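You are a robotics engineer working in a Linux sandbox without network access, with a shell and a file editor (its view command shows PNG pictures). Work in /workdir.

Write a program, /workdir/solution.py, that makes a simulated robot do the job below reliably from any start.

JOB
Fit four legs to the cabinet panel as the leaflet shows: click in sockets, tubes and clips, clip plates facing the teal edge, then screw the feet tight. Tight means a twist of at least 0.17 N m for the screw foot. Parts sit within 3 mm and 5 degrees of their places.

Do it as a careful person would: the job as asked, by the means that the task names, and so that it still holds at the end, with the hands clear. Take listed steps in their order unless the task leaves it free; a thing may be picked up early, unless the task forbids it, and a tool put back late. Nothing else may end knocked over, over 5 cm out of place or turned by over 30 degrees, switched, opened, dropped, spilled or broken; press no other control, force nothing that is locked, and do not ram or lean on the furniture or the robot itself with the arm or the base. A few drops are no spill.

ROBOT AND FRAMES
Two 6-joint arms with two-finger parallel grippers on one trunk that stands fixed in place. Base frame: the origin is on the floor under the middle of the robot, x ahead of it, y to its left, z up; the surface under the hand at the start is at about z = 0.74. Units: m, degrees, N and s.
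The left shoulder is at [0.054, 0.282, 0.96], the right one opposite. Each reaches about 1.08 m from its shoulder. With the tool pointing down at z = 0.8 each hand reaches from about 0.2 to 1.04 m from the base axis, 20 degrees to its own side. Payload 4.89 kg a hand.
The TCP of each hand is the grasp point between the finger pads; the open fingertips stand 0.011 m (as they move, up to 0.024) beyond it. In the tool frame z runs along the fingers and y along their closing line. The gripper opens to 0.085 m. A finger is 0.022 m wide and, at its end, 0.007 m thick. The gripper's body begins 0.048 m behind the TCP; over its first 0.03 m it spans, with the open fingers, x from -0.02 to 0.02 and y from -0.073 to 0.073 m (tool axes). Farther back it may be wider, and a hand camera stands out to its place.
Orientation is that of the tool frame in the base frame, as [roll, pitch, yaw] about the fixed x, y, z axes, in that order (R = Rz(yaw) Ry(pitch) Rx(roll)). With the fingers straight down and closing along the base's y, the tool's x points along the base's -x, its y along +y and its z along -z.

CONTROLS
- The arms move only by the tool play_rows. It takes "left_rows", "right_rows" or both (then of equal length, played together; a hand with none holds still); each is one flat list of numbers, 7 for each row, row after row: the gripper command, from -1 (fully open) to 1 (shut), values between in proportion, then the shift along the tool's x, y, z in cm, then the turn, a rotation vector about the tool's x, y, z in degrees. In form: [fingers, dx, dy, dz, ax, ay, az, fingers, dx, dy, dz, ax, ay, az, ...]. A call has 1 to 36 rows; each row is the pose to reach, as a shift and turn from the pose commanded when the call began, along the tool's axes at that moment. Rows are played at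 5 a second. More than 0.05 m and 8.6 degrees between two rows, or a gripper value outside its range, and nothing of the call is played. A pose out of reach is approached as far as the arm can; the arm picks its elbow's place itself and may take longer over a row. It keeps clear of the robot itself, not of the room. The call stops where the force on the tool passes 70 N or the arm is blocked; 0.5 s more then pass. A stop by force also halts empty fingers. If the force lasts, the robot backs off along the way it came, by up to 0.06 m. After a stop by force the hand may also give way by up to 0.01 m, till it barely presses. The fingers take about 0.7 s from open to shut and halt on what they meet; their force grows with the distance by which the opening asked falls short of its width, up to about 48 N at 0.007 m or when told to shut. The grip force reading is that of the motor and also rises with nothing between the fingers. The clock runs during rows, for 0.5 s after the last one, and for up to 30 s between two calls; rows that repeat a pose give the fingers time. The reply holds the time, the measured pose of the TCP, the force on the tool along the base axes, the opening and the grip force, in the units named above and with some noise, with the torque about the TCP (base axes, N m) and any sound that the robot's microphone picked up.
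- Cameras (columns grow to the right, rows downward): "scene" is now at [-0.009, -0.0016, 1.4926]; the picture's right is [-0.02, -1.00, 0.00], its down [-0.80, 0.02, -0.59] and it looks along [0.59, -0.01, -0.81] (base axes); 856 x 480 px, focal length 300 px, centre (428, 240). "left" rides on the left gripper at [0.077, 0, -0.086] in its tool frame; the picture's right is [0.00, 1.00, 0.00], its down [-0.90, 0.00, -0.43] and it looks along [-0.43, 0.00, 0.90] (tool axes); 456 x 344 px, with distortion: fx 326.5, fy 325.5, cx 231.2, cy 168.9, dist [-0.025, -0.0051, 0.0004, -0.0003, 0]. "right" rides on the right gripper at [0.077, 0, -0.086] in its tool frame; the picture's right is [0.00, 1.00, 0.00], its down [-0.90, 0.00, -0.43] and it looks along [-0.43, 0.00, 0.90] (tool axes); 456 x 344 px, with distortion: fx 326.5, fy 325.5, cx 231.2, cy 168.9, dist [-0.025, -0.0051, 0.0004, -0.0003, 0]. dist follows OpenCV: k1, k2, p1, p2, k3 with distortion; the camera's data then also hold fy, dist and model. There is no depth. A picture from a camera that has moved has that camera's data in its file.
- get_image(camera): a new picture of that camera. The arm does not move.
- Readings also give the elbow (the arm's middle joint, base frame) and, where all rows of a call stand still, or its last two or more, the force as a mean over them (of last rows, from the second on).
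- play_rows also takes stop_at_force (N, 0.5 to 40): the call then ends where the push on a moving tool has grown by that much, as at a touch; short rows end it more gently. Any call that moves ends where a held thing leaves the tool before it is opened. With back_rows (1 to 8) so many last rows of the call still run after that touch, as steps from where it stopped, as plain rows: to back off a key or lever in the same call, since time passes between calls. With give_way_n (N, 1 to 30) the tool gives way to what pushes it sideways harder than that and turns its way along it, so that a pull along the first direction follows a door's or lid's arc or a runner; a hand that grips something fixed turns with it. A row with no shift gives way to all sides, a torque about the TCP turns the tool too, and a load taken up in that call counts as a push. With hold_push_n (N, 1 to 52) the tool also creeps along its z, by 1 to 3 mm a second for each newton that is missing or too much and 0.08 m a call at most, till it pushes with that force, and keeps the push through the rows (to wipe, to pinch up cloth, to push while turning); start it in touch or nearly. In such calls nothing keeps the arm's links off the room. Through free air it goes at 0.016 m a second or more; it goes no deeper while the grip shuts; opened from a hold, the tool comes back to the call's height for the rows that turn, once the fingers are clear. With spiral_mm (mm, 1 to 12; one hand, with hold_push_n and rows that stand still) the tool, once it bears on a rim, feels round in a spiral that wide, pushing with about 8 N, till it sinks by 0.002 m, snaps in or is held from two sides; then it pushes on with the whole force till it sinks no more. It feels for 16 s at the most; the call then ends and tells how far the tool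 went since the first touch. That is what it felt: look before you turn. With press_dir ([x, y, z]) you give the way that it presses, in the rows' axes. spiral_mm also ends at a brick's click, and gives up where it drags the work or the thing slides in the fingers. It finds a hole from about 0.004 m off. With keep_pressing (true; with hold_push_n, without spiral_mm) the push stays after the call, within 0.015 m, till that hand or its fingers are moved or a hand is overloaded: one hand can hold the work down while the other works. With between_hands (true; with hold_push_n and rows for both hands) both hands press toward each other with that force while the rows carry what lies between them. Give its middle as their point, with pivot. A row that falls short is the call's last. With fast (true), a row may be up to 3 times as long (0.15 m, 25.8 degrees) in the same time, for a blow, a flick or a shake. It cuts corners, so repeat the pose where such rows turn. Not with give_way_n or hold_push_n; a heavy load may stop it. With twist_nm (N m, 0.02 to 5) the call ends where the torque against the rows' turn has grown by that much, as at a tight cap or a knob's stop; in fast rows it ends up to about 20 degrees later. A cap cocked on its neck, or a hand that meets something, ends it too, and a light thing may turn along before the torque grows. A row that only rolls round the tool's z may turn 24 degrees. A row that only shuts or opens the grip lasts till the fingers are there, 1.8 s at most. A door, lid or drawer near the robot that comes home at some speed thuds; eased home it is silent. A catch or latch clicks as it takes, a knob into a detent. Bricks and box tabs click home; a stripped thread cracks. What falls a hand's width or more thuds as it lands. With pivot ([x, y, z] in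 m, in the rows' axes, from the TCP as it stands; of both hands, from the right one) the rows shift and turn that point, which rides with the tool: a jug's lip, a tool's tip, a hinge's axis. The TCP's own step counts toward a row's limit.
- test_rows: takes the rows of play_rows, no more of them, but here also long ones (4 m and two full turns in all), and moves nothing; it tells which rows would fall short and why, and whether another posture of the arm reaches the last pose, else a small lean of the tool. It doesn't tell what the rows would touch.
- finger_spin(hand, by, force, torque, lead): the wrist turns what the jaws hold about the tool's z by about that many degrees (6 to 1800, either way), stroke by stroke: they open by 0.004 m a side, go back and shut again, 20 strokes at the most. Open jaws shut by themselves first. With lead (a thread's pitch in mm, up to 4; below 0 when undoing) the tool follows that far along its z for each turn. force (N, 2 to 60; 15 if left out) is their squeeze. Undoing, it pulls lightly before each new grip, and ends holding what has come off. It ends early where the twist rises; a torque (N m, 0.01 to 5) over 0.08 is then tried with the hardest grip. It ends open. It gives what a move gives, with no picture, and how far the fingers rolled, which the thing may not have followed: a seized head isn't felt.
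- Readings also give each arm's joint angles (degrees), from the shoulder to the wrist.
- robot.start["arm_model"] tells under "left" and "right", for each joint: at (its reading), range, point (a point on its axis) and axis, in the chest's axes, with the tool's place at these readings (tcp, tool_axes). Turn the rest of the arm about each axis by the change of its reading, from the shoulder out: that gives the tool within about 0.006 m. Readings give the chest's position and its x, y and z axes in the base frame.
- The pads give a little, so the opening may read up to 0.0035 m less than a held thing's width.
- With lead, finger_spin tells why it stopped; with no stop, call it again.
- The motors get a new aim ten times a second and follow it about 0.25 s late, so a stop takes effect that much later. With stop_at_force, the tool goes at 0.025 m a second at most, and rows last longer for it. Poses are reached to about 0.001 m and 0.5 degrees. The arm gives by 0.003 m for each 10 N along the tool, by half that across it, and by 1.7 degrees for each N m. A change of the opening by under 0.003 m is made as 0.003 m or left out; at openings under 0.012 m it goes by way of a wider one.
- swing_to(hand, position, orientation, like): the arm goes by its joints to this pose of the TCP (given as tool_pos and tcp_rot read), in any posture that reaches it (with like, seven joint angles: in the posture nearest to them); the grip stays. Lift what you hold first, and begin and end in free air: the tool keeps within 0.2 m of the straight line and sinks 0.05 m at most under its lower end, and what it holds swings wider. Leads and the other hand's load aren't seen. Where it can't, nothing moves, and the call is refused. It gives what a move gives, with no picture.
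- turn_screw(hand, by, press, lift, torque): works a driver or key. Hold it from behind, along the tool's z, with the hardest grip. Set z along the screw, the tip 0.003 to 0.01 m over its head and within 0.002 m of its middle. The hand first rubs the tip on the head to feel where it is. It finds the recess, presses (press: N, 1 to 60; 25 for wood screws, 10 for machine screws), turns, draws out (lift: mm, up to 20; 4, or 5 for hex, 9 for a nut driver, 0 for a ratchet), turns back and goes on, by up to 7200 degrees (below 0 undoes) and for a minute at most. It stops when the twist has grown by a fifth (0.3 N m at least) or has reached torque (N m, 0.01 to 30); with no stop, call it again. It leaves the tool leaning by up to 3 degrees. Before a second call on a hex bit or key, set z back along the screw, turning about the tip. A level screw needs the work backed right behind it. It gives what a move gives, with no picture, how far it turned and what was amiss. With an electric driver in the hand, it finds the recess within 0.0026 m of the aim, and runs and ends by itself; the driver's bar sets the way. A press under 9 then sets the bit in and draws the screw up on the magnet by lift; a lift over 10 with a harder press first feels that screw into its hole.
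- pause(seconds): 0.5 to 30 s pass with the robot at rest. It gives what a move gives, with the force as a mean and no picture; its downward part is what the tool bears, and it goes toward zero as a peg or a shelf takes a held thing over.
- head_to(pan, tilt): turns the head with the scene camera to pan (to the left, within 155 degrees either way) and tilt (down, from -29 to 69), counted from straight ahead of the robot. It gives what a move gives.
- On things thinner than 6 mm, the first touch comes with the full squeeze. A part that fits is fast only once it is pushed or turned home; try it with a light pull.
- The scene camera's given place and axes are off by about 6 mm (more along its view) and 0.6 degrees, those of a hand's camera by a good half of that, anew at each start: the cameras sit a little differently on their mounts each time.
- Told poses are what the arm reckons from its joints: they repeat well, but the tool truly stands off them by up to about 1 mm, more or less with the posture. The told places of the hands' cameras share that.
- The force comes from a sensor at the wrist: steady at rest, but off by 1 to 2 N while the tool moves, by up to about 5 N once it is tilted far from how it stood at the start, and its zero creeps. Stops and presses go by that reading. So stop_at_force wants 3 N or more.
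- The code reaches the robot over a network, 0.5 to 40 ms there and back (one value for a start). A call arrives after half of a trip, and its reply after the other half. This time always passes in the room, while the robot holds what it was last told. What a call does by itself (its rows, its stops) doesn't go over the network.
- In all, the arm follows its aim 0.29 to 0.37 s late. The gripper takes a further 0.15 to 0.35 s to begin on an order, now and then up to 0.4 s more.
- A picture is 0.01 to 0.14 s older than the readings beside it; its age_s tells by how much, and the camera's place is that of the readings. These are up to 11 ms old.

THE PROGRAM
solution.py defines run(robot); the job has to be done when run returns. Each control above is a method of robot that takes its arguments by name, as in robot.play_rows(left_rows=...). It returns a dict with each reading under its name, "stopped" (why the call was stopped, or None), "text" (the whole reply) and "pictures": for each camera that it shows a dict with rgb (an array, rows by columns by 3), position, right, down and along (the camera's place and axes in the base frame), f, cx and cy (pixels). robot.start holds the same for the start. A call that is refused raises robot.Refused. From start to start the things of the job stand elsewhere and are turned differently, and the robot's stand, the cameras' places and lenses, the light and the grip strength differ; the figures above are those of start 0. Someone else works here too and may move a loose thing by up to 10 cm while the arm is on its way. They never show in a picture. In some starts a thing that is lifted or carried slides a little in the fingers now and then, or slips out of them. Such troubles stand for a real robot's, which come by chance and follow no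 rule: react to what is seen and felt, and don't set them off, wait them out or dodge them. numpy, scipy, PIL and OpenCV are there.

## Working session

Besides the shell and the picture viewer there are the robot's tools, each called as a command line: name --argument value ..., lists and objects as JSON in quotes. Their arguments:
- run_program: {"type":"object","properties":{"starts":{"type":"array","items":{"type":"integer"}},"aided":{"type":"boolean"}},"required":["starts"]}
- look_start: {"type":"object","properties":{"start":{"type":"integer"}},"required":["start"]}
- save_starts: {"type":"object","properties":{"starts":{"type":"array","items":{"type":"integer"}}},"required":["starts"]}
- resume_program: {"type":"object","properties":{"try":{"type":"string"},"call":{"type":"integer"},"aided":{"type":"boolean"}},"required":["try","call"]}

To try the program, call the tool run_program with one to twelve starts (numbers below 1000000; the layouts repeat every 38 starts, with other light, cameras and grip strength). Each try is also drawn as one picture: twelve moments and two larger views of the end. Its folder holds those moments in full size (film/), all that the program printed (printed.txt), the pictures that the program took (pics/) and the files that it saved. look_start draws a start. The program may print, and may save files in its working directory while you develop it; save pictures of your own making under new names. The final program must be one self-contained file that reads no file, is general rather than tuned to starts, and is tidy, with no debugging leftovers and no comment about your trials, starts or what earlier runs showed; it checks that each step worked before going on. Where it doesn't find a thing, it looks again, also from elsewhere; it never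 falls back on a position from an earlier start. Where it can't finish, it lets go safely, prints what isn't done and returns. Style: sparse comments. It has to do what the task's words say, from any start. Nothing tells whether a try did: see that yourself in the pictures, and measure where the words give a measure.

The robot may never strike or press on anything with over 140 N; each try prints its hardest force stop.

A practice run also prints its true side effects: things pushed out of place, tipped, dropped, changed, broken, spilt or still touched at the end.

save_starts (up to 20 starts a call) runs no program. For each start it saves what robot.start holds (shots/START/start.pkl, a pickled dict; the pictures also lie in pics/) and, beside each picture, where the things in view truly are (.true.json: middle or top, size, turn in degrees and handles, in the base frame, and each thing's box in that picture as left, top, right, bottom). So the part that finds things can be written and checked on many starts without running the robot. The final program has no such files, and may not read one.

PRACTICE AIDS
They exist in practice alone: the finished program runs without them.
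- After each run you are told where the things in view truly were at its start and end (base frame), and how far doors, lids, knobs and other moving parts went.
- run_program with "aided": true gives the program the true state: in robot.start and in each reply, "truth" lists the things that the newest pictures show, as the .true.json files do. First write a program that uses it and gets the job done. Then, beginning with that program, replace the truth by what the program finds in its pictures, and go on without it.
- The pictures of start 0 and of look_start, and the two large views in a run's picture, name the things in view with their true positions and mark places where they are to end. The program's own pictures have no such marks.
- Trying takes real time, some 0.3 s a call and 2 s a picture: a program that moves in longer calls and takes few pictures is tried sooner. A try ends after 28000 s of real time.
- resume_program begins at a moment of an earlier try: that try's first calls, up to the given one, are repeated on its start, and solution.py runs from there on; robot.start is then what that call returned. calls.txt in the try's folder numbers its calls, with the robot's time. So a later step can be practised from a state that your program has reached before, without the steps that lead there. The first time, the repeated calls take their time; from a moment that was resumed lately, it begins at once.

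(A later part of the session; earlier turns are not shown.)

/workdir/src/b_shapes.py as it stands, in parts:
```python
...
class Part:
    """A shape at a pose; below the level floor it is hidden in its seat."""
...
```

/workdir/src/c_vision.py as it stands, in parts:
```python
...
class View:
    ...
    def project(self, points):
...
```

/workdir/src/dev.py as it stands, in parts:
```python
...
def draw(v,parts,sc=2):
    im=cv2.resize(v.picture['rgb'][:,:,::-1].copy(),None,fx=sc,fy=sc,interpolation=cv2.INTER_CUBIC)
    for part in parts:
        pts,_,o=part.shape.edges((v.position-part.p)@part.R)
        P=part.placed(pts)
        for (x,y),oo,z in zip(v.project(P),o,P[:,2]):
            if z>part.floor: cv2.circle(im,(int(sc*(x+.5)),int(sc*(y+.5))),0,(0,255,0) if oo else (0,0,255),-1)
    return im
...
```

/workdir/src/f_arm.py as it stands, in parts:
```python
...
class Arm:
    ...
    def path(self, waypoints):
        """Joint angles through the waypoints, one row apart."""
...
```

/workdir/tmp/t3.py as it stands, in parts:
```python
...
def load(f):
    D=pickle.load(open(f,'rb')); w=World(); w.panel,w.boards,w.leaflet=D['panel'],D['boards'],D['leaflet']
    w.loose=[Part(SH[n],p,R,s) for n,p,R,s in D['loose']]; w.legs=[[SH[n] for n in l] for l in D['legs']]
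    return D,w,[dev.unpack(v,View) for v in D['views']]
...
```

```bash
cd /workdir; cat src/e_world.py src/f_arm.py src/g_cell.py src/dev.py solution.py tmp/t3.py
```

```text
from d_parts import *  # DEV

PANEL = ((-0.15, -0.1245, -0.018), (0.15, 0.1175, 0))
SEAT = {SOCKET: TABLE + 0.025, TUBE: TABLE + 0.061, CLIP: TABLE + 0.066, FOOT: TABLE + 0.098}
MOUTH = {SOCKET: PANEL_TOP, TUBE: TABLE + 0.044, CLIP: TABLE + 0.099, FOOT: TABLE + 0.099}


class World:
    """What stands where. The panel's frame has the teal edge, and with it legs 0 and 1, on its -y."""

    def __init__(self):
        self.panel = self.leaflet = None
        self.boards, self.loose, self.legs = [], [], [[] for _ in HOLES]

    def hole(self, leg):
        return self.panel[0] + yawed(self.panel[1]) @ HOLES[leg]

    def seated(self, shape, leg):
        floor = TABLE + (0.076 if CLIP in self.legs[leg] else 0.045) if shape is TUBE else PANEL_TOP
        return Part(shape, [*self.hole(leg)[:2], SEAT[shape]], yawed(self.panel[1] - 90), floor=floor)

    @property
    def fitted(self):
        return [self.seated(shape, leg) for leg, shapes in enumerate(self.legs) for shape in shapes]

    def ground(self, points):
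        d = points[..., 2] - TABLE
        for (p, yaw), boxes in [(self.panel, [PANEL])] + [(board, BOARD) for board in self.boards]:
            local = (points - p) @ yawed(yaw)
            for low, high in np.array(boxes):
                d = np.minimum(d, box_distance(local - (low + high) / 2, (high - low) / 2))
        return d

    def leaflet_distance(self, points):
        x, y, z = np.moveaxis((points - self.leaflet[0]) @ yawed(self.leaflet[1]), -1, 0)
        slope = np.maximum((np.abs(x) - 0.096) * 0.94 + z * 0.342, z - 0.265)
        return np.hypot(np.maximum(slope, 0), np.maximum(np.abs(y) - 0.21, 0)) - 0.012

    def leaflet_points(self):
        x, y, z = grid([-1, 1], np.linspace(-0.21, 0.21, 15), np.linspace(0.03, 0.265, 10)).T
        return self.leaflet[0] + np.stack([x * (0.096 - 0.364 * z), y, z], 1) @ yawed(self.leaflet[1]).T

    def distance(self, points, skip=()):
        d = np.minimum(self.leaflet_distance(points), points[..., 2] - TABLE - 0.13)
        low = points[..., 2] < TABLE + 0.21
        points = points[low]
        e = np.minimum(self.ground(points), self.leaflet_distance(points))
        for part in self.loose + self.fitted:
            if part not in skip:
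                near = np.linalg.norm(points - part.p, axis=1) - part.shape.size < e
                e[near] = np.minimum(e[near], part.distance(points[near]))
        d[low] = e
        return d
from e_world import *  # DEV

SPINE = np.array([(k, t) for k, n in enumerate((8, 3, 2, 4)) for t in np.linspace(0, 1, n + 1)[1:]])
GIRTH = np.array([0.055] * 13 + [0.05, 0.045, 0.042, 0.04])


class Slipped(Trouble):
    pass


class Arm:
    """Moves one arm. Poses are (position, rotation); the load is a Part in the tool's frame."""

    def __init__(self, cell, name):
        self.cell, self.world, self.name, self.side = cell, cell.world, name, 1 if name == "left" else -1
        start = cell.robot.start
        self.model = Kinematics(start["arm_model"][name], np.array(start["chest position"]))
        self.aim, self.width, self.load, self.gap, self.other = self.pose, OPEN, None, 0.0, None
        position, axes = camera_pose(start["pictures"][name])
        self.mount = self.aim[1].T @ (position - self.aim[0]), self.aim[1].T @ axes
        self.fix, self.neutral = np.zeros(6), 0.0

    def reading(self, name):
        return np.array(self.cell.state[f"{self.name}_{name}"], float)

    @property
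    def pose(self):
        return self.reading("tool_pos"), Rotation.from_euler("xyz", self.reading("tcp_rot"), degrees=True).as_matrix()

    @property
    def joints(self):
        q = self.model.inverse(*self.aim)[0][0]
        return q + 360 * np.round((np.delete(self.reading("joint angles"), 2) - q) / 360)

    @property
    def held(self):
        return self.load.carried(*self.pose)

    def body(self, q, width, load=None):
        """Points of the hand, its load and the links at these joint angles, and their radii."""
        p, R, joints = self.model.forward(q)
        local = hand_points(width) if load is None else np.vstack([hand_points(width), load.placed(load.shape.hull[::2])])
        spine = np.concatenate([joints, (p - 0.125 * R[:, :, 2])[:, None]], 1)
        k, t = SPINE[:, 0].astype(int), SPINE[:, 1:]
        points = np.concatenate([p[:, None] + local @ R.transpose(0, 2, 1), spine[:, k] * (1 - t) + spine[:, k + 1] * t], 1)
        return points, np.r_[np.zeros(len(local)), GIRTH]

    def distance(self, points, q, width):
        (p,), (R,), _ = self.model.forward(q)
        links = self.body(q, width)[0][0, -len(GIRTH):]
        d = np.min([np.linalg.norm(points - link, axis=-1) - radius for link, radius in zip(links, GIRTH)], 0)
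        near = np.linalg.norm(points - p, axis=-1) < 0.22
        d[near] = np.minimum(d[near], hand_distance((points[near] - p) @ R, width))
        return d

    def clearance(self, q, width, load=None, skip=(), other=None):
        """The least gap to the room at each of these joint angles; also to the other arm, given its angles."""
        points, radii = self.body(q, width, load)
        d = self.world.distance(points, skip)
        if other is not None:
            d = np.minimum(d, self.other.distance(points, other, float(self.other.reading("opening"))))
        return (d - radii).min(1)

    def rows(self, poses):
        p0, R0 = self.aim
        return [float(x) for p, R in poses for x in (1 - 2 * self.width / OPEN, *(R0.T @ (p - p0) * 100), *turn_of(R0.T @ R))]

    def call(self, rows, aim, **options):
        """Plays rows that end at the pose aim; tells whether they were stopped."""
        reply = self.cell.call("play_rows", **{f"{self.name}_rows": rows}, **options)
        p, R = self.pose
        off = np.r_[p - aim[0], turn_of(R @ aim[1].T)]
        lost = reply["stopped"] or np.linalg.norm(off[:3]) > 0.0012 or np.linalg.norm(off[3:]) > 0.6
        self.aim = (p, R) if lost else (aim[0] + 0.4 * off[:3], turn(0.4 * off[3:]) @ aim[1])
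        if self.load and self.reading("opening") < 0.006:
            self.cell.last_seen, shape, self.load = p, self.load.shape, None
            raise Slipped(f"the {shape.name} slipped out of the {self.name} hand")
        return bool(reply["stopped"])

    def follow(self, poses, **options):
        while poses:
            n = next((k for k, (_, R) in enumerate(poses) if k and np.linalg.norm(turn_of(self.aim[1].T @ R)) > 170), 36)
            part, poses = poses[:min(n, 36)], poses[min(n, 36):]
            if self.call(self.rows(part), part[-1], **options):
                return True
        return False

    def line(self, p, R=None, step=0.03, **options):
        p0, R0 = self.aim
        angle = np.zeros(3) if R is None else turn_of(R @ R0.T)
        n = int(max(np.linalg.norm(p - p0) / step, np.linalg.norm(angle) / 7)) + 1
        return self.follow([(p0 + (p - p0) * t, turn(angle * t) @ R0) for t in np.r_[1:n + 1, n] / n], **options)

    def shift(self, by, **options):
        return self.line(self.aim[0] + by, **options)

    def grip(self, width):
        self.width = min(width, OPEN)
        self.follow([self.aim])

    def push(self, force, rows=8, **options):
        """Presses straight down; tells whether a snap was heard."""
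        down = [float(x) for x in -self.aim[1][2]]
        self.follow([self.aim] * rows, hold_push_n=force, press_dir=down, **options)
        self.aim = self.pose

    def path(self, waypoints):
        """Joint angles through the waypoints, one row apart."""
        q = np.vstack([np.linspace(a, b, 40) for a, b in zip(waypoints, waypoints[1:])])
        p, R, _ = self.model.forward(q)
        turns = np.linalg.norm(turn_of(R[1:] @ R[:-1].transpose(0, 2, 1)), axis=1)
        time = np.r_[0, np.cumsum(np.maximum(np.linalg.norm(np.diff(p, axis=0), axis=1) / 0.043, turns / 7.6) + 1e-9)]
        at = np.linspace(0, time[-1], int(time[-1]) + 2)
        return np.stack([np.interp(at, time, column) for column in q.T], 1)

    def reachable(self, q):
        q = q[np.unique(np.linspace(0, len(q) - 1, 36).astype(int))]
        reply = self.cell.robot.test_rows(**{f"{self.name}_rows": self.rows(zip(*self.model.forward(q)[:2]))})
        return "fall short" not in reply["text"]

    def route(self, p, R, then=()):
        """A clear way to a pose, from which the arm can go on through the joint angles then; or None."""
        start, other = self.joints, self.other.joints
        (goal,), (margin,) = self.model.inverse(p, R)
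        width = max(self.width, float(self.reading("opening")))
        ends = self.clearance([start, goal], width, self.load, other=other)
        if margin < 1 or ends[1] < 0.002:
            return None
        ways = [[]]
        for level in TABLE + np.array([0.19, 0.27, 0.42]):
            via, margin = self.model.inverse([[*at[:2], max(at[2], level)] for at in (self.aim[0], p)], [self.aim[1], R])
            home = self.model.inverse([0.42, 0.1 * self.side, level], DOWN)[0][0]
            home[5] = (start[5] + goal[5]) / 2
            up, over = ([q] if m > 1 else [] for q, m in zip(via, margin))
            ways += [up + over, up + [home] + over]
        for way in ways:
            q = self.path([start, *way, goal])
            at = self.model.forward(q)[0]
            need = np.minimum(*(end - 0.002 + 0.2 * np.linalg.norm(at - at[k], axis=1) for end, k in zip(ends, (0, -1))))
            if (self.clearance(q, width, self.load, other=other) >= np.minimum(need, 0.025)).all():
                if self.reachable(np.vstack([q[1:], *then])):
                    return q[1:]
        return None

    def go(self, p, R, then=()):
        """Goes to a pose if there is a way; tells whether there was."""
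        q = self.route(p, R, then)
        if q is None:
            return False
        poses = list(zip(*self.model.forward(q)[:2]))
        if self.follow(poses + poses[-1:]) or np.linalg.norm(self.pose[0] - p) > 0.01:
            raise Trouble(f"the {self.name} arm was stopped on its way")
        return True

    def park(self):
        for x, y, z in ((0.36, 0.74, 0.38), (0.45, 0.6, 0.42), (0.4, 0.5, 0.5)):
            q = self.model.inverse([x, y * self.side, TABLE + z], DOWN)[0][0]
            q[5] = self.joints[5].clip(-120, 120)
            (p,), (R,), _ = self.model.forward(q)
            if np.linalg.norm(p - self.aim[0]) < 0.02 or self.go(p, R):
                return
        raise Trouble(f"the {self.name} arm finds no way aside")

    def look(self):
        view = View(self.cell.robot.get_image(camera=self.name)["pictures"][self.name], self.neutral)
        view.correct(self.fix)
        view.tool = p, R = self.pose
        view.cover([p + lump @ R.T for lump in hand_lumps(float(self.reading("opening")))])
        return view

    def look_at(self, target, distance, ray=None, yaw=None, apart=()):
        """A view of the target along about that ray, with the tool at about that yaw, unlike the views apart."""
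        leans = [np.eye(3)] + [turn(lean * heading(a)) for lean in (11, 22, 33) for a in range(0, 360, 30)]
        R = np.array([yawed(a) @ lean @ DOWN for a in range(0, 360, 15) for lean in leans])
        rays = R @ unit(self.mount[1] @ [0, -0.08, 1])
        p = target - distance * rays - R @ self.mount[0]
        q, margin = self.model.inverse(p, R)
        cost = np.abs(q - self.joints).max(1) / 60 + np.maximum(15 - margin, 0) / 5
        cost += np.degrees(np.arccos(np.minimum(rays @ unit(-UP if ray is None else ray), 1))) / (40 if ray is None else 3)
        if yaw is not None:
            cost += 6 * (1 + R[:, :, 0] @ heading(yaw))
        for view in apart:
            cost += np.maximum(38 - np.degrees(np.arccos(np.minimum(rays @ unit(target - view.position), 1))), 0) / 4
        sight = target - rays[:, None] * np.linspace(0.06, distance, 8)[:, None]
        cost += 200 * np.maximum(0.02 - self.world.distance(sight).min(1), 0)
        order = [k for k in np.argsort(cost) if margin[k] > 3 and rays[k, 2] < -0.8][:150]
        if order:
            room = self.clearance(q[order], self.width, self.load, other=self.other.joints)
            for k in np.array(order)[room > 0.025][:12]:
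                if self.go(p[k], R[k]):
                    return self.look()
        return None
from f_arm import *  # DEV
import dev  # DEV

SURE = 0.47


class Cell:
    """The robot and what it knows of the table."""

    def __init__(self, robot):
        self.robot, self.state, self.world = robot, robot.start, World()
        self.snapped, self.last_seen = False, None
        self.arms = left, right = Arm(self, "left"), Arm(self, "right")
        left.other, right.other = right, left

    def call(self, name, **arguments):
        self.state = getattr(self.robot, name)(**arguments)
        self.snapped |= any(line.startswith("heard") and "snap" in line for line in self.state["text"].splitlines())
        dev.call(self, name, arguments)  # DEV
        return self.state

    def scene_views(self):
        yield View(self.robot.start["pictures"]["scene"])
        for arm in self.arms:
            arm.shift([0, 0, 0.12])
            arm.shift([-0.08, 0.22 * arm.side, 0])
        for pan, tilt in ((0, 55), (12, 48), (-12, 62)):
            self.call("head_to", pan=pan, tilt=tilt)
            yield View(self.robot.get_image(camera="scene")["pictures"]["scene"])

    def explore(self):
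        world = self.world
        for scene in self.scene_views():
            world.panel = find_panel(scene)
            if world.panel:
                p = world.panel[0]
                scene.neutral = panel_tint(scene, *world.panel)
                boards = [find_board([scene], p[0] + np.arange(-0.18, 0.18, 0.015),
                                     p[1] + arm.side * np.arange(0.24, 0.45, 0.015), np.arange(-15, 16, 5)) for arm in self.arms]
                leaflet = find_leaflet([scene], p[0] + np.arange(0.2, 0.5, 0.015), p[1] + np.arange(-0.2, 0.2, 0.02))
                if min(boards[0][2], boards[1][2]) > 0.3 and leaflet[2] > 0.5:
                    break
        else:
            raise Trouble("the panel, the boards or the leaflet can't be found")
        world.boards, world.leaflet = [board[:2] for board in boards], leaflet[:2]
        teal = 0.0
        for k, arm in enumerate(self.arms):
            arm.other.park()
            views = self.calibrate(arm)
            p, yaw = world.panel
            teal += tealness(views, p, yaw) - tealness(views, p, yaw + 180)
            self.survey(arm, k)
        if abs(teal) < 0.8:
            raise Trouble("the teal edge can't be told")
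        world.panel = world.panel[0], world.panel[1] + (0 if teal > 0 else 180)

    def calibrate(self, arm):
        """Finds how the hand's camera really sits, from the panel's holes."""
        views, (p, yaw) = [], self.world.panel
        for count, (bearing, lean, distance) in enumerate([(0, 22, 0.3), (-80, 22, 0.3), (80, 22, 0.3), (0, -10, 0.34),
                                                           (-40, 10, 0.38), (40, 10, 0.38), (120, 20, 0.36)]):
            bearing *= arm.side
            ray = np.tan(np.radians(lean)) * heading(bearing) - UP
            view = arm.look_at(p + 0.01 * heading(bearing), distance, ray, bearing)
            views += [view] if view else []
            found = calibrate(views, p, yaw) if count >= 3 and len(views) >= 3 else None
            if found:
                arm.fix, self.world.panel = found[0], found[1:]
                arm.neutral = float(np.median([panel_tint(view, *found[1:]) for view in views]))
                dev.log('fix', arm.name, arm.fix * [1e3, 1e3, 1e3, 1, 1, 1], len(views), self.world.panel)  # DEV
                return views
        raise Trouble(f"the {arm.name} camera doesn't find the panel's holes")

    def survey(self, arm, k):
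        p, yaw = self.world.boards[k]
        views = []
        for eye, target in (((0.05, -0.15), (0.04, -0.08)), ((0.17, 0), (0.11, 0)), ((0.05, 0.17), (0.04, 0.1)),
                            ((-0.15, 0), (-0.05, 0))):
            eye, target = (p + [x, y * arm.side, z] for (x, y), z in ((eye, 0.4), (target, 0.02)))
            view = arm.look_at(target, np.linalg.norm(target - eye), target - eye, 0)
            views += [view] if view else []
        if len(views) >= 2:
            near = np.arange(-0.03, 0.031, 0.01)
            self.world.boards[k] = find_board(views, p[0] + near, p[1] + near, [yaw])[:2]
            self.take_stock(views, self.world.boards[k][0] + [0.02, 0, 0], 0.3)

    def spots(self, tone, views, middle, span):
        """Places near middle that show a tone and that no known part or hole accounts for."""
        for view in views:
            view.cover([self.world.leaflet_points()])
        near = np.arange(-span, span, 0.004)
        for spot in spots_of(tone, views, middle[0] + near, middle[1] + near):
            column = spot + np.outer([-0.01, 0.005, 0.03, 0.06], UP)
            known = [part for part in self.world.loose + self.world.fitted if part.distance(column).min() < 0.008]
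            if not known and min(np.linalg.norm((self.world.hole(leg) - spot)[:2]) for leg in range(4)) > 0.015:
                yield spot

    def take_stock(self, views, middle, span):
        """Brings the list of loose parts near middle up to date."""
        world = self.world
        dev.stock(self, views, middle, span)  # DEV
        for old in [part for part in world.loose if np.abs(part.p - middle)[:2].max() < span]:
            if sum(view.shows(view.project(old.p), 25) for view in views) >= 2:
                world.loose.remove(old)
                part = rate(refine(old, views), views, world.ground)
                if part.score < 0.6 or np.linalg.norm((old.p - middle)[:2]) < 0.02:
                    rivals = identify(old.shape.tone, views, old.p, world.ground)
                    part = max([part] + rivals, key=lambda rival: rival.score)
                self.admit(part)
        for tone in ("yellow", "dark", "blue"):
            for spot in self.spots(tone, views, middle, span):
                if sum(view.shows(view.project(spot), 15) for view in views) >= 2:
                    for part in identify(tone, views, spot, world.ground)[:1]:
                        self.admit(part)
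        dev.stocked(self, views, middle, span)  # DEV

    def admit(self, part):
        """Lists a part that is borne out well, unless a better one takes up its room."""
        world = self.world
        clash = [other for other in world.loose + world.fitted if np.linalg.norm(other.p - part.p) < 0.025]
        if part.score > SURE and all(other in world.loose and other.score < part.score for other in clash):
            world.loose = [other for other in world.loose if other not in clash] + [part]

    def inspect(self, arm, spot):
        """Two close views of a spot, with the list of parts brought up to date there."""
        views = []
        for _ in range(2):
            view = arm.look_at(spot, 0.235, apart=views) or arm.look_at(spot, 0.32, apart=views)
            if not view:
                return []
            views.append(view)
        self.take_stock(views, spot, 0.12)
        return views
import time,pickle,os,cv2,numpy as np
cv2.setNumThreads(1)
np.set_printoptions(precision=3,suppress=True,linewidth=200)
T0=time.time(); CELL=[None]; N=[0]; VERBOSE=True
F=[None]
def log(*a):
    if F[0] is None: F[0]=open('log.txt','w')
    c=CELL[0]
    print('[%d %.0f]'%(N[0],c.state['clock'] if c else 0),*[np.round(x,3) if isinstance(x,(float,np.floating)) else x for x in a],file=F[0],flush=True)
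def wrap(robot):
    for n in ('play_rows','get_image','test_rows','head_to','pause'):
        def f(_f=getattr(robot,n),_n=n,**k):
            r=_f(**k); N[0]+=1
            if r.get('truth') is not None and _n=='get_image': TRUTH[0]=r['truth']
            if _n=='test_rows' and 'short' in r['text']: log('   test_rows:',r['text'][:150])
            return r
        setattr(robot,n,f)
    TRUTH[0]=robot.start.get('truth')
TRUTH=[None]
def call(cell,name,k):
    CELL[0]=cell; r=cell.state
    h=[l for l in r['text'].splitlines() if l.startswith('heard')]
    if r['stopped'] or h: log('   call',(r['stopped'] or '')[:110],h)
def pack(v): return dict(picture=v.picture,position=v.position,axes=v.axes,neutral=v.neutral,clear=np.packbits(v.clear),tool=v.tool)
def unpack(d,View):
    v=View(d['picture'],d['neutral']); v.position,v.axes,v.tool=d['position'],d['axes'],d['tool']
    v.clear=np.unpackbits(d['clear'])[:v.gray.size].reshape(v.gray.shape); return v
def packparts(ps): return [(p.shape.name,p.p,p.R,p.score) for p in ps]
def save(kind,cell,views,**k):
    w=cell.world
    pickle.dump(dict(views=[pack(v) for v in views],panel=w.panel,boards=w.boards,leaflet=w.leaflet,loose=packparts(w.loose),legs=[[s.name for s in l] for l in w.legs],truth=TRUTH[0],truth0=cell.robot.start.get('truth'),**k),open('%s_%04d.pkl'%(kind,N[0]),'wb'))
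def stock(cell,views,middle,span):
    save('stock',cell,views,middle=middle,span=span); stock.t=time.time()
def show(p):
    s='%s %s tilt %.0f score %.2f'%(p.shape.name,np.round(p.p*1e3),np.degrees(np.arccos(np.clip(p.axis[2],-1,1))),p.score)
    if TRUTH[0]:
        t=min(TRUTH[0],key=lambda t:np.linalg.norm(t['centre']-p.p))
        c=p.p+(p.R[:,0]*0.0055 if p.shape.name=='clip' else 0)
        if np.linalg.norm(c-t['centre'])<0.03: s+=' | %s err %s tilt %d'%(t['name'].split()[-1],np.round((c-t['centre'])*1e3,1),t['tilt'])
    return s
def stocked(cell,views,middle,span):
    log('stock',middle,'%.1fs'%(time.time()-stock.t))
    for p in cell.world.loose:
        if np.abs(p.p-middle)[:2].max()<span: log('    ',show(p))
def draw(v,parts,sc=2):
    im=cv2.resize(v.picture['rgb'][:,:,::-1].copy(),None,fx=sc,fy=sc,interpolation=cv2.INTER_CUBIC)
    for part in parts:
        pts,_,o=part.shape.edges((v.position-part.p)@part.R)
        P=part.placed(pts)
        for (x,y),oo,z in zip(v.project(P),o,P[:,2]):
            if z>part.floor: cv2.circle(im,(int(sc*(x+.5)),int(sc*(y+.5))),0,(0,255,0) if oo else (0,0,255),-1)
    return im
def shot(name,views,parts):
    cv2.imwrite('%s_%04d.jpg'%(name,N[0]),np.hstack([draw(v,parts) for v in views]))
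import sys
sys.path.insert(0,'/workdir/src')
from g_cell import *
def run(robot):
    dev.wrap(robot)
    c=Cell(robot); c.explore()
    T=[t for t in robot.start['truth'] if t['name'].split()[-1] in('socket','tube','foot','clip')]
    for arm in c.arms[::-1]:
        arm.other.park()
        for t in T:
            if (t['centre'][1]-c.world.panel[0][1])*arm.side>0:
                if not c.inspect(arm,np.array(t['centre'])): dev.log('NO VIEW',t)
    print(len(c.world.loose),dev.time.time()-dev.T0)
import sys,pickle,glob,time; sys.path.insert(0,'src'); sys.path.insert(0,'tmp')
from g_cell import *
from grid import grid as mgrid
SH={s.name:s for s in SHAPES}
def load(f):
    D=pickle.load(open(f,'rb')); w=World(); w.panel,w.boards,w.leaflet=D['panel'],D['boards'],D['leaflet']
    w.loose=[Part(SH[n],p,R,s) for n,p,R,s in D['loose']]; w.legs=[[SH[n] for n in l] for l in D['legs']]
    return D,w,[dev.unpack(v,View) for v in D['views']]
def centre(p): return p.p+(p.R[:,0]*0.0055 if p.shape is CLIP else 0)
def right(p,t): return t['name'].endswith(p.shape.name) and np.linalg.norm(centre(p)-t['centre'])<0.006 and abs(angle_between(p.axis,UP)-t['tilt'])<14 or (p.shape is CLIP and np.linalg.norm(centre(p)-t['centre'])<0.003 and abs(p.axis[2])>0.98)
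if __name__=='__main__':
    rng=np.random.default_rng(0); stats={}; ims=[]
    for f in sorted(glob.glob(sys.argv[1])):
        D,w,V=load(f)
        if D['span']>0.2: continue
        t=min(D['truth0'],key=lambda t:np.linalg.norm(t['centre']-D['middle'])); sh=SH[t['name'].split()[-1]]
        if len(sys.argv)>2 and sh.name not in sys.argv[2:]: continue
        r=identify(sh.tone,V,np.array(t['centre'])+rng.normal(0,0.004,3),w.ground); a=r[0]
        alt=[x for x in r if x.shape is not a.shape or twist_between(x,a)>30]
        m=a.score-(alt[0].score if alt else 0)
        e=(centre(a)-t['centre'])*1e3; te=angle_between(a.axis,UP)-t['tilt']
        if sh is CLIP: te=min(abs(te),abs(180-te))
        stats.setdefault((sh.name,int(t['tilt']+15)//30*30),[]).append([a.score,m,*e,te])
        if not right(a,t) or m<0.05 or a.score<0.62 or abs(te)>6:
            print(f[9:],sh.name,t['tilt'],'->',a.shape.name,'%.0f'%angle_between(a.axis,UP),'%.2f'%a.score,np.round(support(a,V),2),e.round(1),'alt',[(x.shape.name,round(angle_between(x.axis,UP)),round(float(x.score),2)) for x in alt[:1]])
            for v in V:
                c=(v.project(a.p)*3).astype(int); im=cv2.copyMakeBorder(dev.draw(v,[a],3),200,200,200,200,0); ims.append(im[c[1]+30:c[1]+370,c[0]+30:c[0]+370])
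    for k,v in sorted(stats.items()):
        v=np.array(v); print(k,len(v),'score %.2f min %.2f margin min %.2f'%(v[:,0].mean(),v[:,0].min(),v[:,1].min()),'err mean',v[:,2:].mean(0).round(1),'sd',v[:,2:].std(0).round(1))
    if ims: mgrid(ims[:24],6,1)
```

View /workdir/start0/pics/000_scene.png

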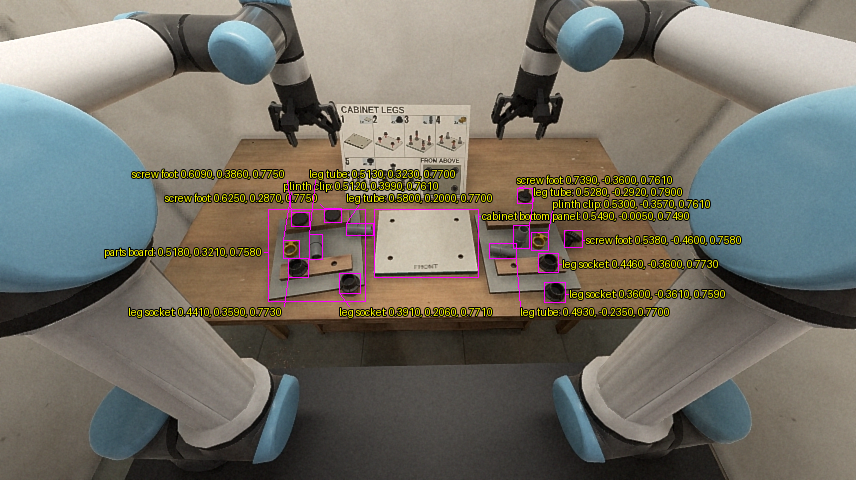

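```bash
cd /workdir; ls; ls shots | tr '\n' ' '; python - <<'E'
import json,glob,collections,numpy as np
C=collections.Counter()
for s in range(38):
    f=glob.glob(f'shots/{s}/pics/*scene*.true.json')
    if not f: print('none',s); continue
    T=json.load(open(f[0]))
    if isinstance(T,dict): 
        if s==0: print(T.keys())
        T=T.get('things',T)
    if s==0: print(T[0])
    for t in T:
        n=t['name'].split()[-1]
        if n in('socket','tube','foot','clip'):
            C[(n,int(round(t.get('tilt',0)/4)*4),round(t['centre'][2],3))]+=1
for k,v in sorted(C.items()): print(k,v,end='; ')
E
```

```text
__pycache__
data
exp_lib.py
lib0.py
pics
runs
shots
solution.py
src
start0
tmp
0 1 10 11 12 13 14 15 16 17 18 19 2 20 21 22 23 24 25 26 27 28 29 3 30 31 32 33 34 35 36 37 4 5 6 7 8 9 dict_keys(['time_s', 'things'])
{'name': 'cabinet bottom panel', 'centre': [0.549, -0.005, 0.749], 'size': [0.3, 0.242, 0.018], 'yaw': -89.0, 'tilt': 0, 'foot_top_z': [0.74, 0.758], 'box': [374, 209, 478, 277]}
('clip', 0, 0.761) 76; ('foot', 0, 0.761) 11; ('foot', 0, 0.773) 39; ('foot', 0, 0.775) 60; ('foot', 8, 0.774) 4; ('foot', 56, 0.757) 1; ('foot', 60, 0.757) 14; ('foot', 60, 0.758) 2; ('foot', 92, 0.767) 1; ('foot', 156, 0.77) 1; ('foot', 180, 0.761) 19; ('socket', 0, 0.759) 19; ('socket', 0, 0.771) 30; ('socket', 0, 0.773) 69; ('socket', 4, 0.771) 3; ('socket', 28, 0.759) 2; ('socket', 28, 0.771) 7; ('socket', 32, 0.771) 1; ('socket', 56, 0.767) 1; ('socket', 108, 0.765) 2; ('socket', 112, 0.765) 1; ('socket', 112, 0.766) 17; ('tube', 0, 0.79) 29; ('tube', 72, 0.764) 1; ('tube', 76, 0.763) 3; ('tube', 84, 0.758) 3; ('tube', 84, 0.759) 7; ('tube', 88, 0.757) 4; ('tube', 88, 0.758) 9; ('tube', 88, 0.766) 1; ('tube', 88, 0.769) 5; ('tube', 88, 0.77) 86; ('tube', 92, 0.764) 1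; ('tube', 96, 0.771) 1; ('tube', 104, 0.762) 2; 
```

```bash
cd /workdir; cat tmp/grid.py; time python tmp/t3.py 'runs/01[56]*/stock*.pkl' foot | tail -30
```

```text
import cv2,numpy as np,sys,glob
def grid(files,cols=3,sc=1.4,out='tmp/m.png'):
    ims=[]
    for f in files:
        im=cv2.imread(f) if isinstance(f,str) else f
        im=cv2.resize(im,None,fx=sc,fy=sc,interpolation=cv2.INTER_CUBIC)
        if isinstance(f,str): cv2.putText(im,f.split('/')[-1],(5,15),0,0.5,(0,255,255),1)
        ims.append(im)
    H=max(i.shape[0] for i in ims);W=max(i.shape[1] for i in ims)
    ims=[cv2.copyMakeBorder(i,0,H-i.shape[0],0,W-i.shape[1],0) for i in ims]
    while len(ims)%cols: ims.append(ims[0]*0)
    cv2.imwrite(out,np.vstack([np.hstack(ims[i:i+cols]) for i in range(0,len(ims),cols)]))
if __name__=='__main__':
    grid(sys.argv[3:],int(sys.argv[1]),float(sys.argv[2]))
start11/stock_0070.pkl foot 92 -> foot 107 0.56 [0.6  0.52 0.89] [-1.9 -1.1 -1.2] alt [('socket', 5, 0.5)]
start11/stock_0094.pkl foot 0 -> foot 12 0.67 [0.67 0.81 0.56] [-3.7 -2.7 -0.6] alt [('socket', 3, 0.61)]
start0/stock_0114.pkl foot 0 -> foot 10 0.65 [0.73 0.71 0.7 ] [ 2.6  0.2 -3. ] alt [('foot', 177, 0.6)]
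start1/stock_0138.pkl foot 0 -> foot 6 0.77 [0.82 0.66 0.86] [-1.2  0.1 -2. ] alt [('socket', 7, 0.6)]
start12/stock_0094.pkl foot 0 -> foot 3 0.61 [0.57 0.72 0.66] [-1.3  1.4 -7.7] alt [('foot', 32, 0.61)]
start12/stock_0138.pkl foot 0 -> foot 11 0.70 [0.67 0.7  0.96] [ 2.1  0.8 -1. ] alt [('socket', 5, 0.68)]
start14/stock_0094.pkl foot 6 -> foot 16 0.77 [0.77 0.78 0.89] [ 2.8 -3.2 -2.5] alt [('socket', 25, 0.61)]
start2/stock_0070.pkl foot 0 -> foot 23 0.55 [0.66 0.69 0.41] [ 5.9  3.3 -3.1] alt [('socket', 171, 0.46)]
start22/stock_0070.pkl foot 0 -> foot 32 0.68 [0.75 0.7  0.35] [ 6.9 -3.2  1.5] alt [('socket', 115, 0.46)]
start3/stock_0094.pkl foot 0 -> foot 13 0.65 [0.73 0.78 0.76] [ 2.4 -1.6 -3.5] alt [('foot', 177, 0.61)]
start3/stock_0138.pkl foot 0 -> foot 9 0.69 [0.81 0.64 0.5 ] [-1.4  2.5 -1.6] alt [('socket', 1, 0.55)]
start30/stock_0094.pkl foot 0 -> foot 9 0.71 [0.71 0.76 0.97] [ 2.   2.8 -2.5] alt [('foot', 175, 0.58)]
start32/stock_0114.pkl foot 0 -> foot 1 0.61 [0.68 0.69 0.35] [ 0.   2.7 -2.6] alt [('foot', 46, 0.49)]
start32/stock_0138.pkl foot 0 -> foot 7 0.72 [0.73 0.73 0.87] [ 0.6 -0.7 -2.5] alt [('socket', 2, 0.68)]
start34/stock_0094.pkl foot 0 -> foot 9 0.63 [0.61 0.67 0.86] [-2.2  1.3 -2.3] alt [('foot', 178, 0.63)]
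start5/stock_0138.pkl foot 0 -> foot 10 0.76 [0.73 0.76 0.97] [ 2.   1.8 -0.7] alt [('socket', 2, 0.61)]
start7/stock_0070.pkl foot 0 -> foot 6 0.74 [0.83 0.82 0.3 ] [-0.7  1.3  2.3] alt [('socket', 9, 0.51)]
start7/stock_0094.pkl foot 0 -> foot 7 0.71 [0.78 0.74 0.51] [ 0.7 -1.  -1.7] alt [('socket', 2, 0.55)]
('foot', 0) 37 score 0.75 min 0.55 margin min 0.00 err mean [ 0.3  0.2 -0.9  5.6] sd [2.  1.5 1.7 6.6]
('foot', 60) 9 score 0.80 min 0.77 margin min 0.22 err mean [ 0.1  0.1  0.8 -1.6] sd [0.9 0.9 0.6 0.4]
('foot', 90) 1 score 0.56 min 0.56 margin min 0.05 err mean [-1.9 -1.1 -1.2 15.2] sd [0. 0. 0. 0.]
('foot', 180) 5 score 0.80 min 0.79 margin min 0.20 err mean [-0.4 -0.5  2.1 -1.7] sd [0.8 0.7 0.4 0.4]
real	0m20.466s
user	0m20.240s
sys	0m0.326s
```

```bash
cd /workdir; cat > tmp/t4.py <<'E'
import sys; sys.path.insert(0,'tmp')
from t3 import *
ims=[]
for f in ['runs/016_start0/stock_0114.pkl','runs/016_start12/stock_0138.pkl','runs/016_start22/stock_0070.pkl']:
    D,w,V=load(f)
    t=min(D['truth0'],key=lambda t:np.linalg.norm(t['centre']-D['middle']))
    a=Part(FOOT,t['centre'],np.eye(3))
    for v in V:
        for parts in ([],[a]):
            sc=5
            c=(v.project(a.p)*sc).astype(int)
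            v2=v; rgb=v.picture['rgb']; v.picture['rgb']=(255*(rgb/255.)**0.55).astype(np.uint8)
            im=cv2.copyMakeBorder(dev.draw(v,parts,sc),300,300,300,300,0); v.picture['rgb']=rgb
            ims.append(im[c[1]+70:c[1]+530,c[0]+70:c[0]+530])
mgrid(ims,4,1)
E
python tmp/t4.py
```

```text
(no output)
```

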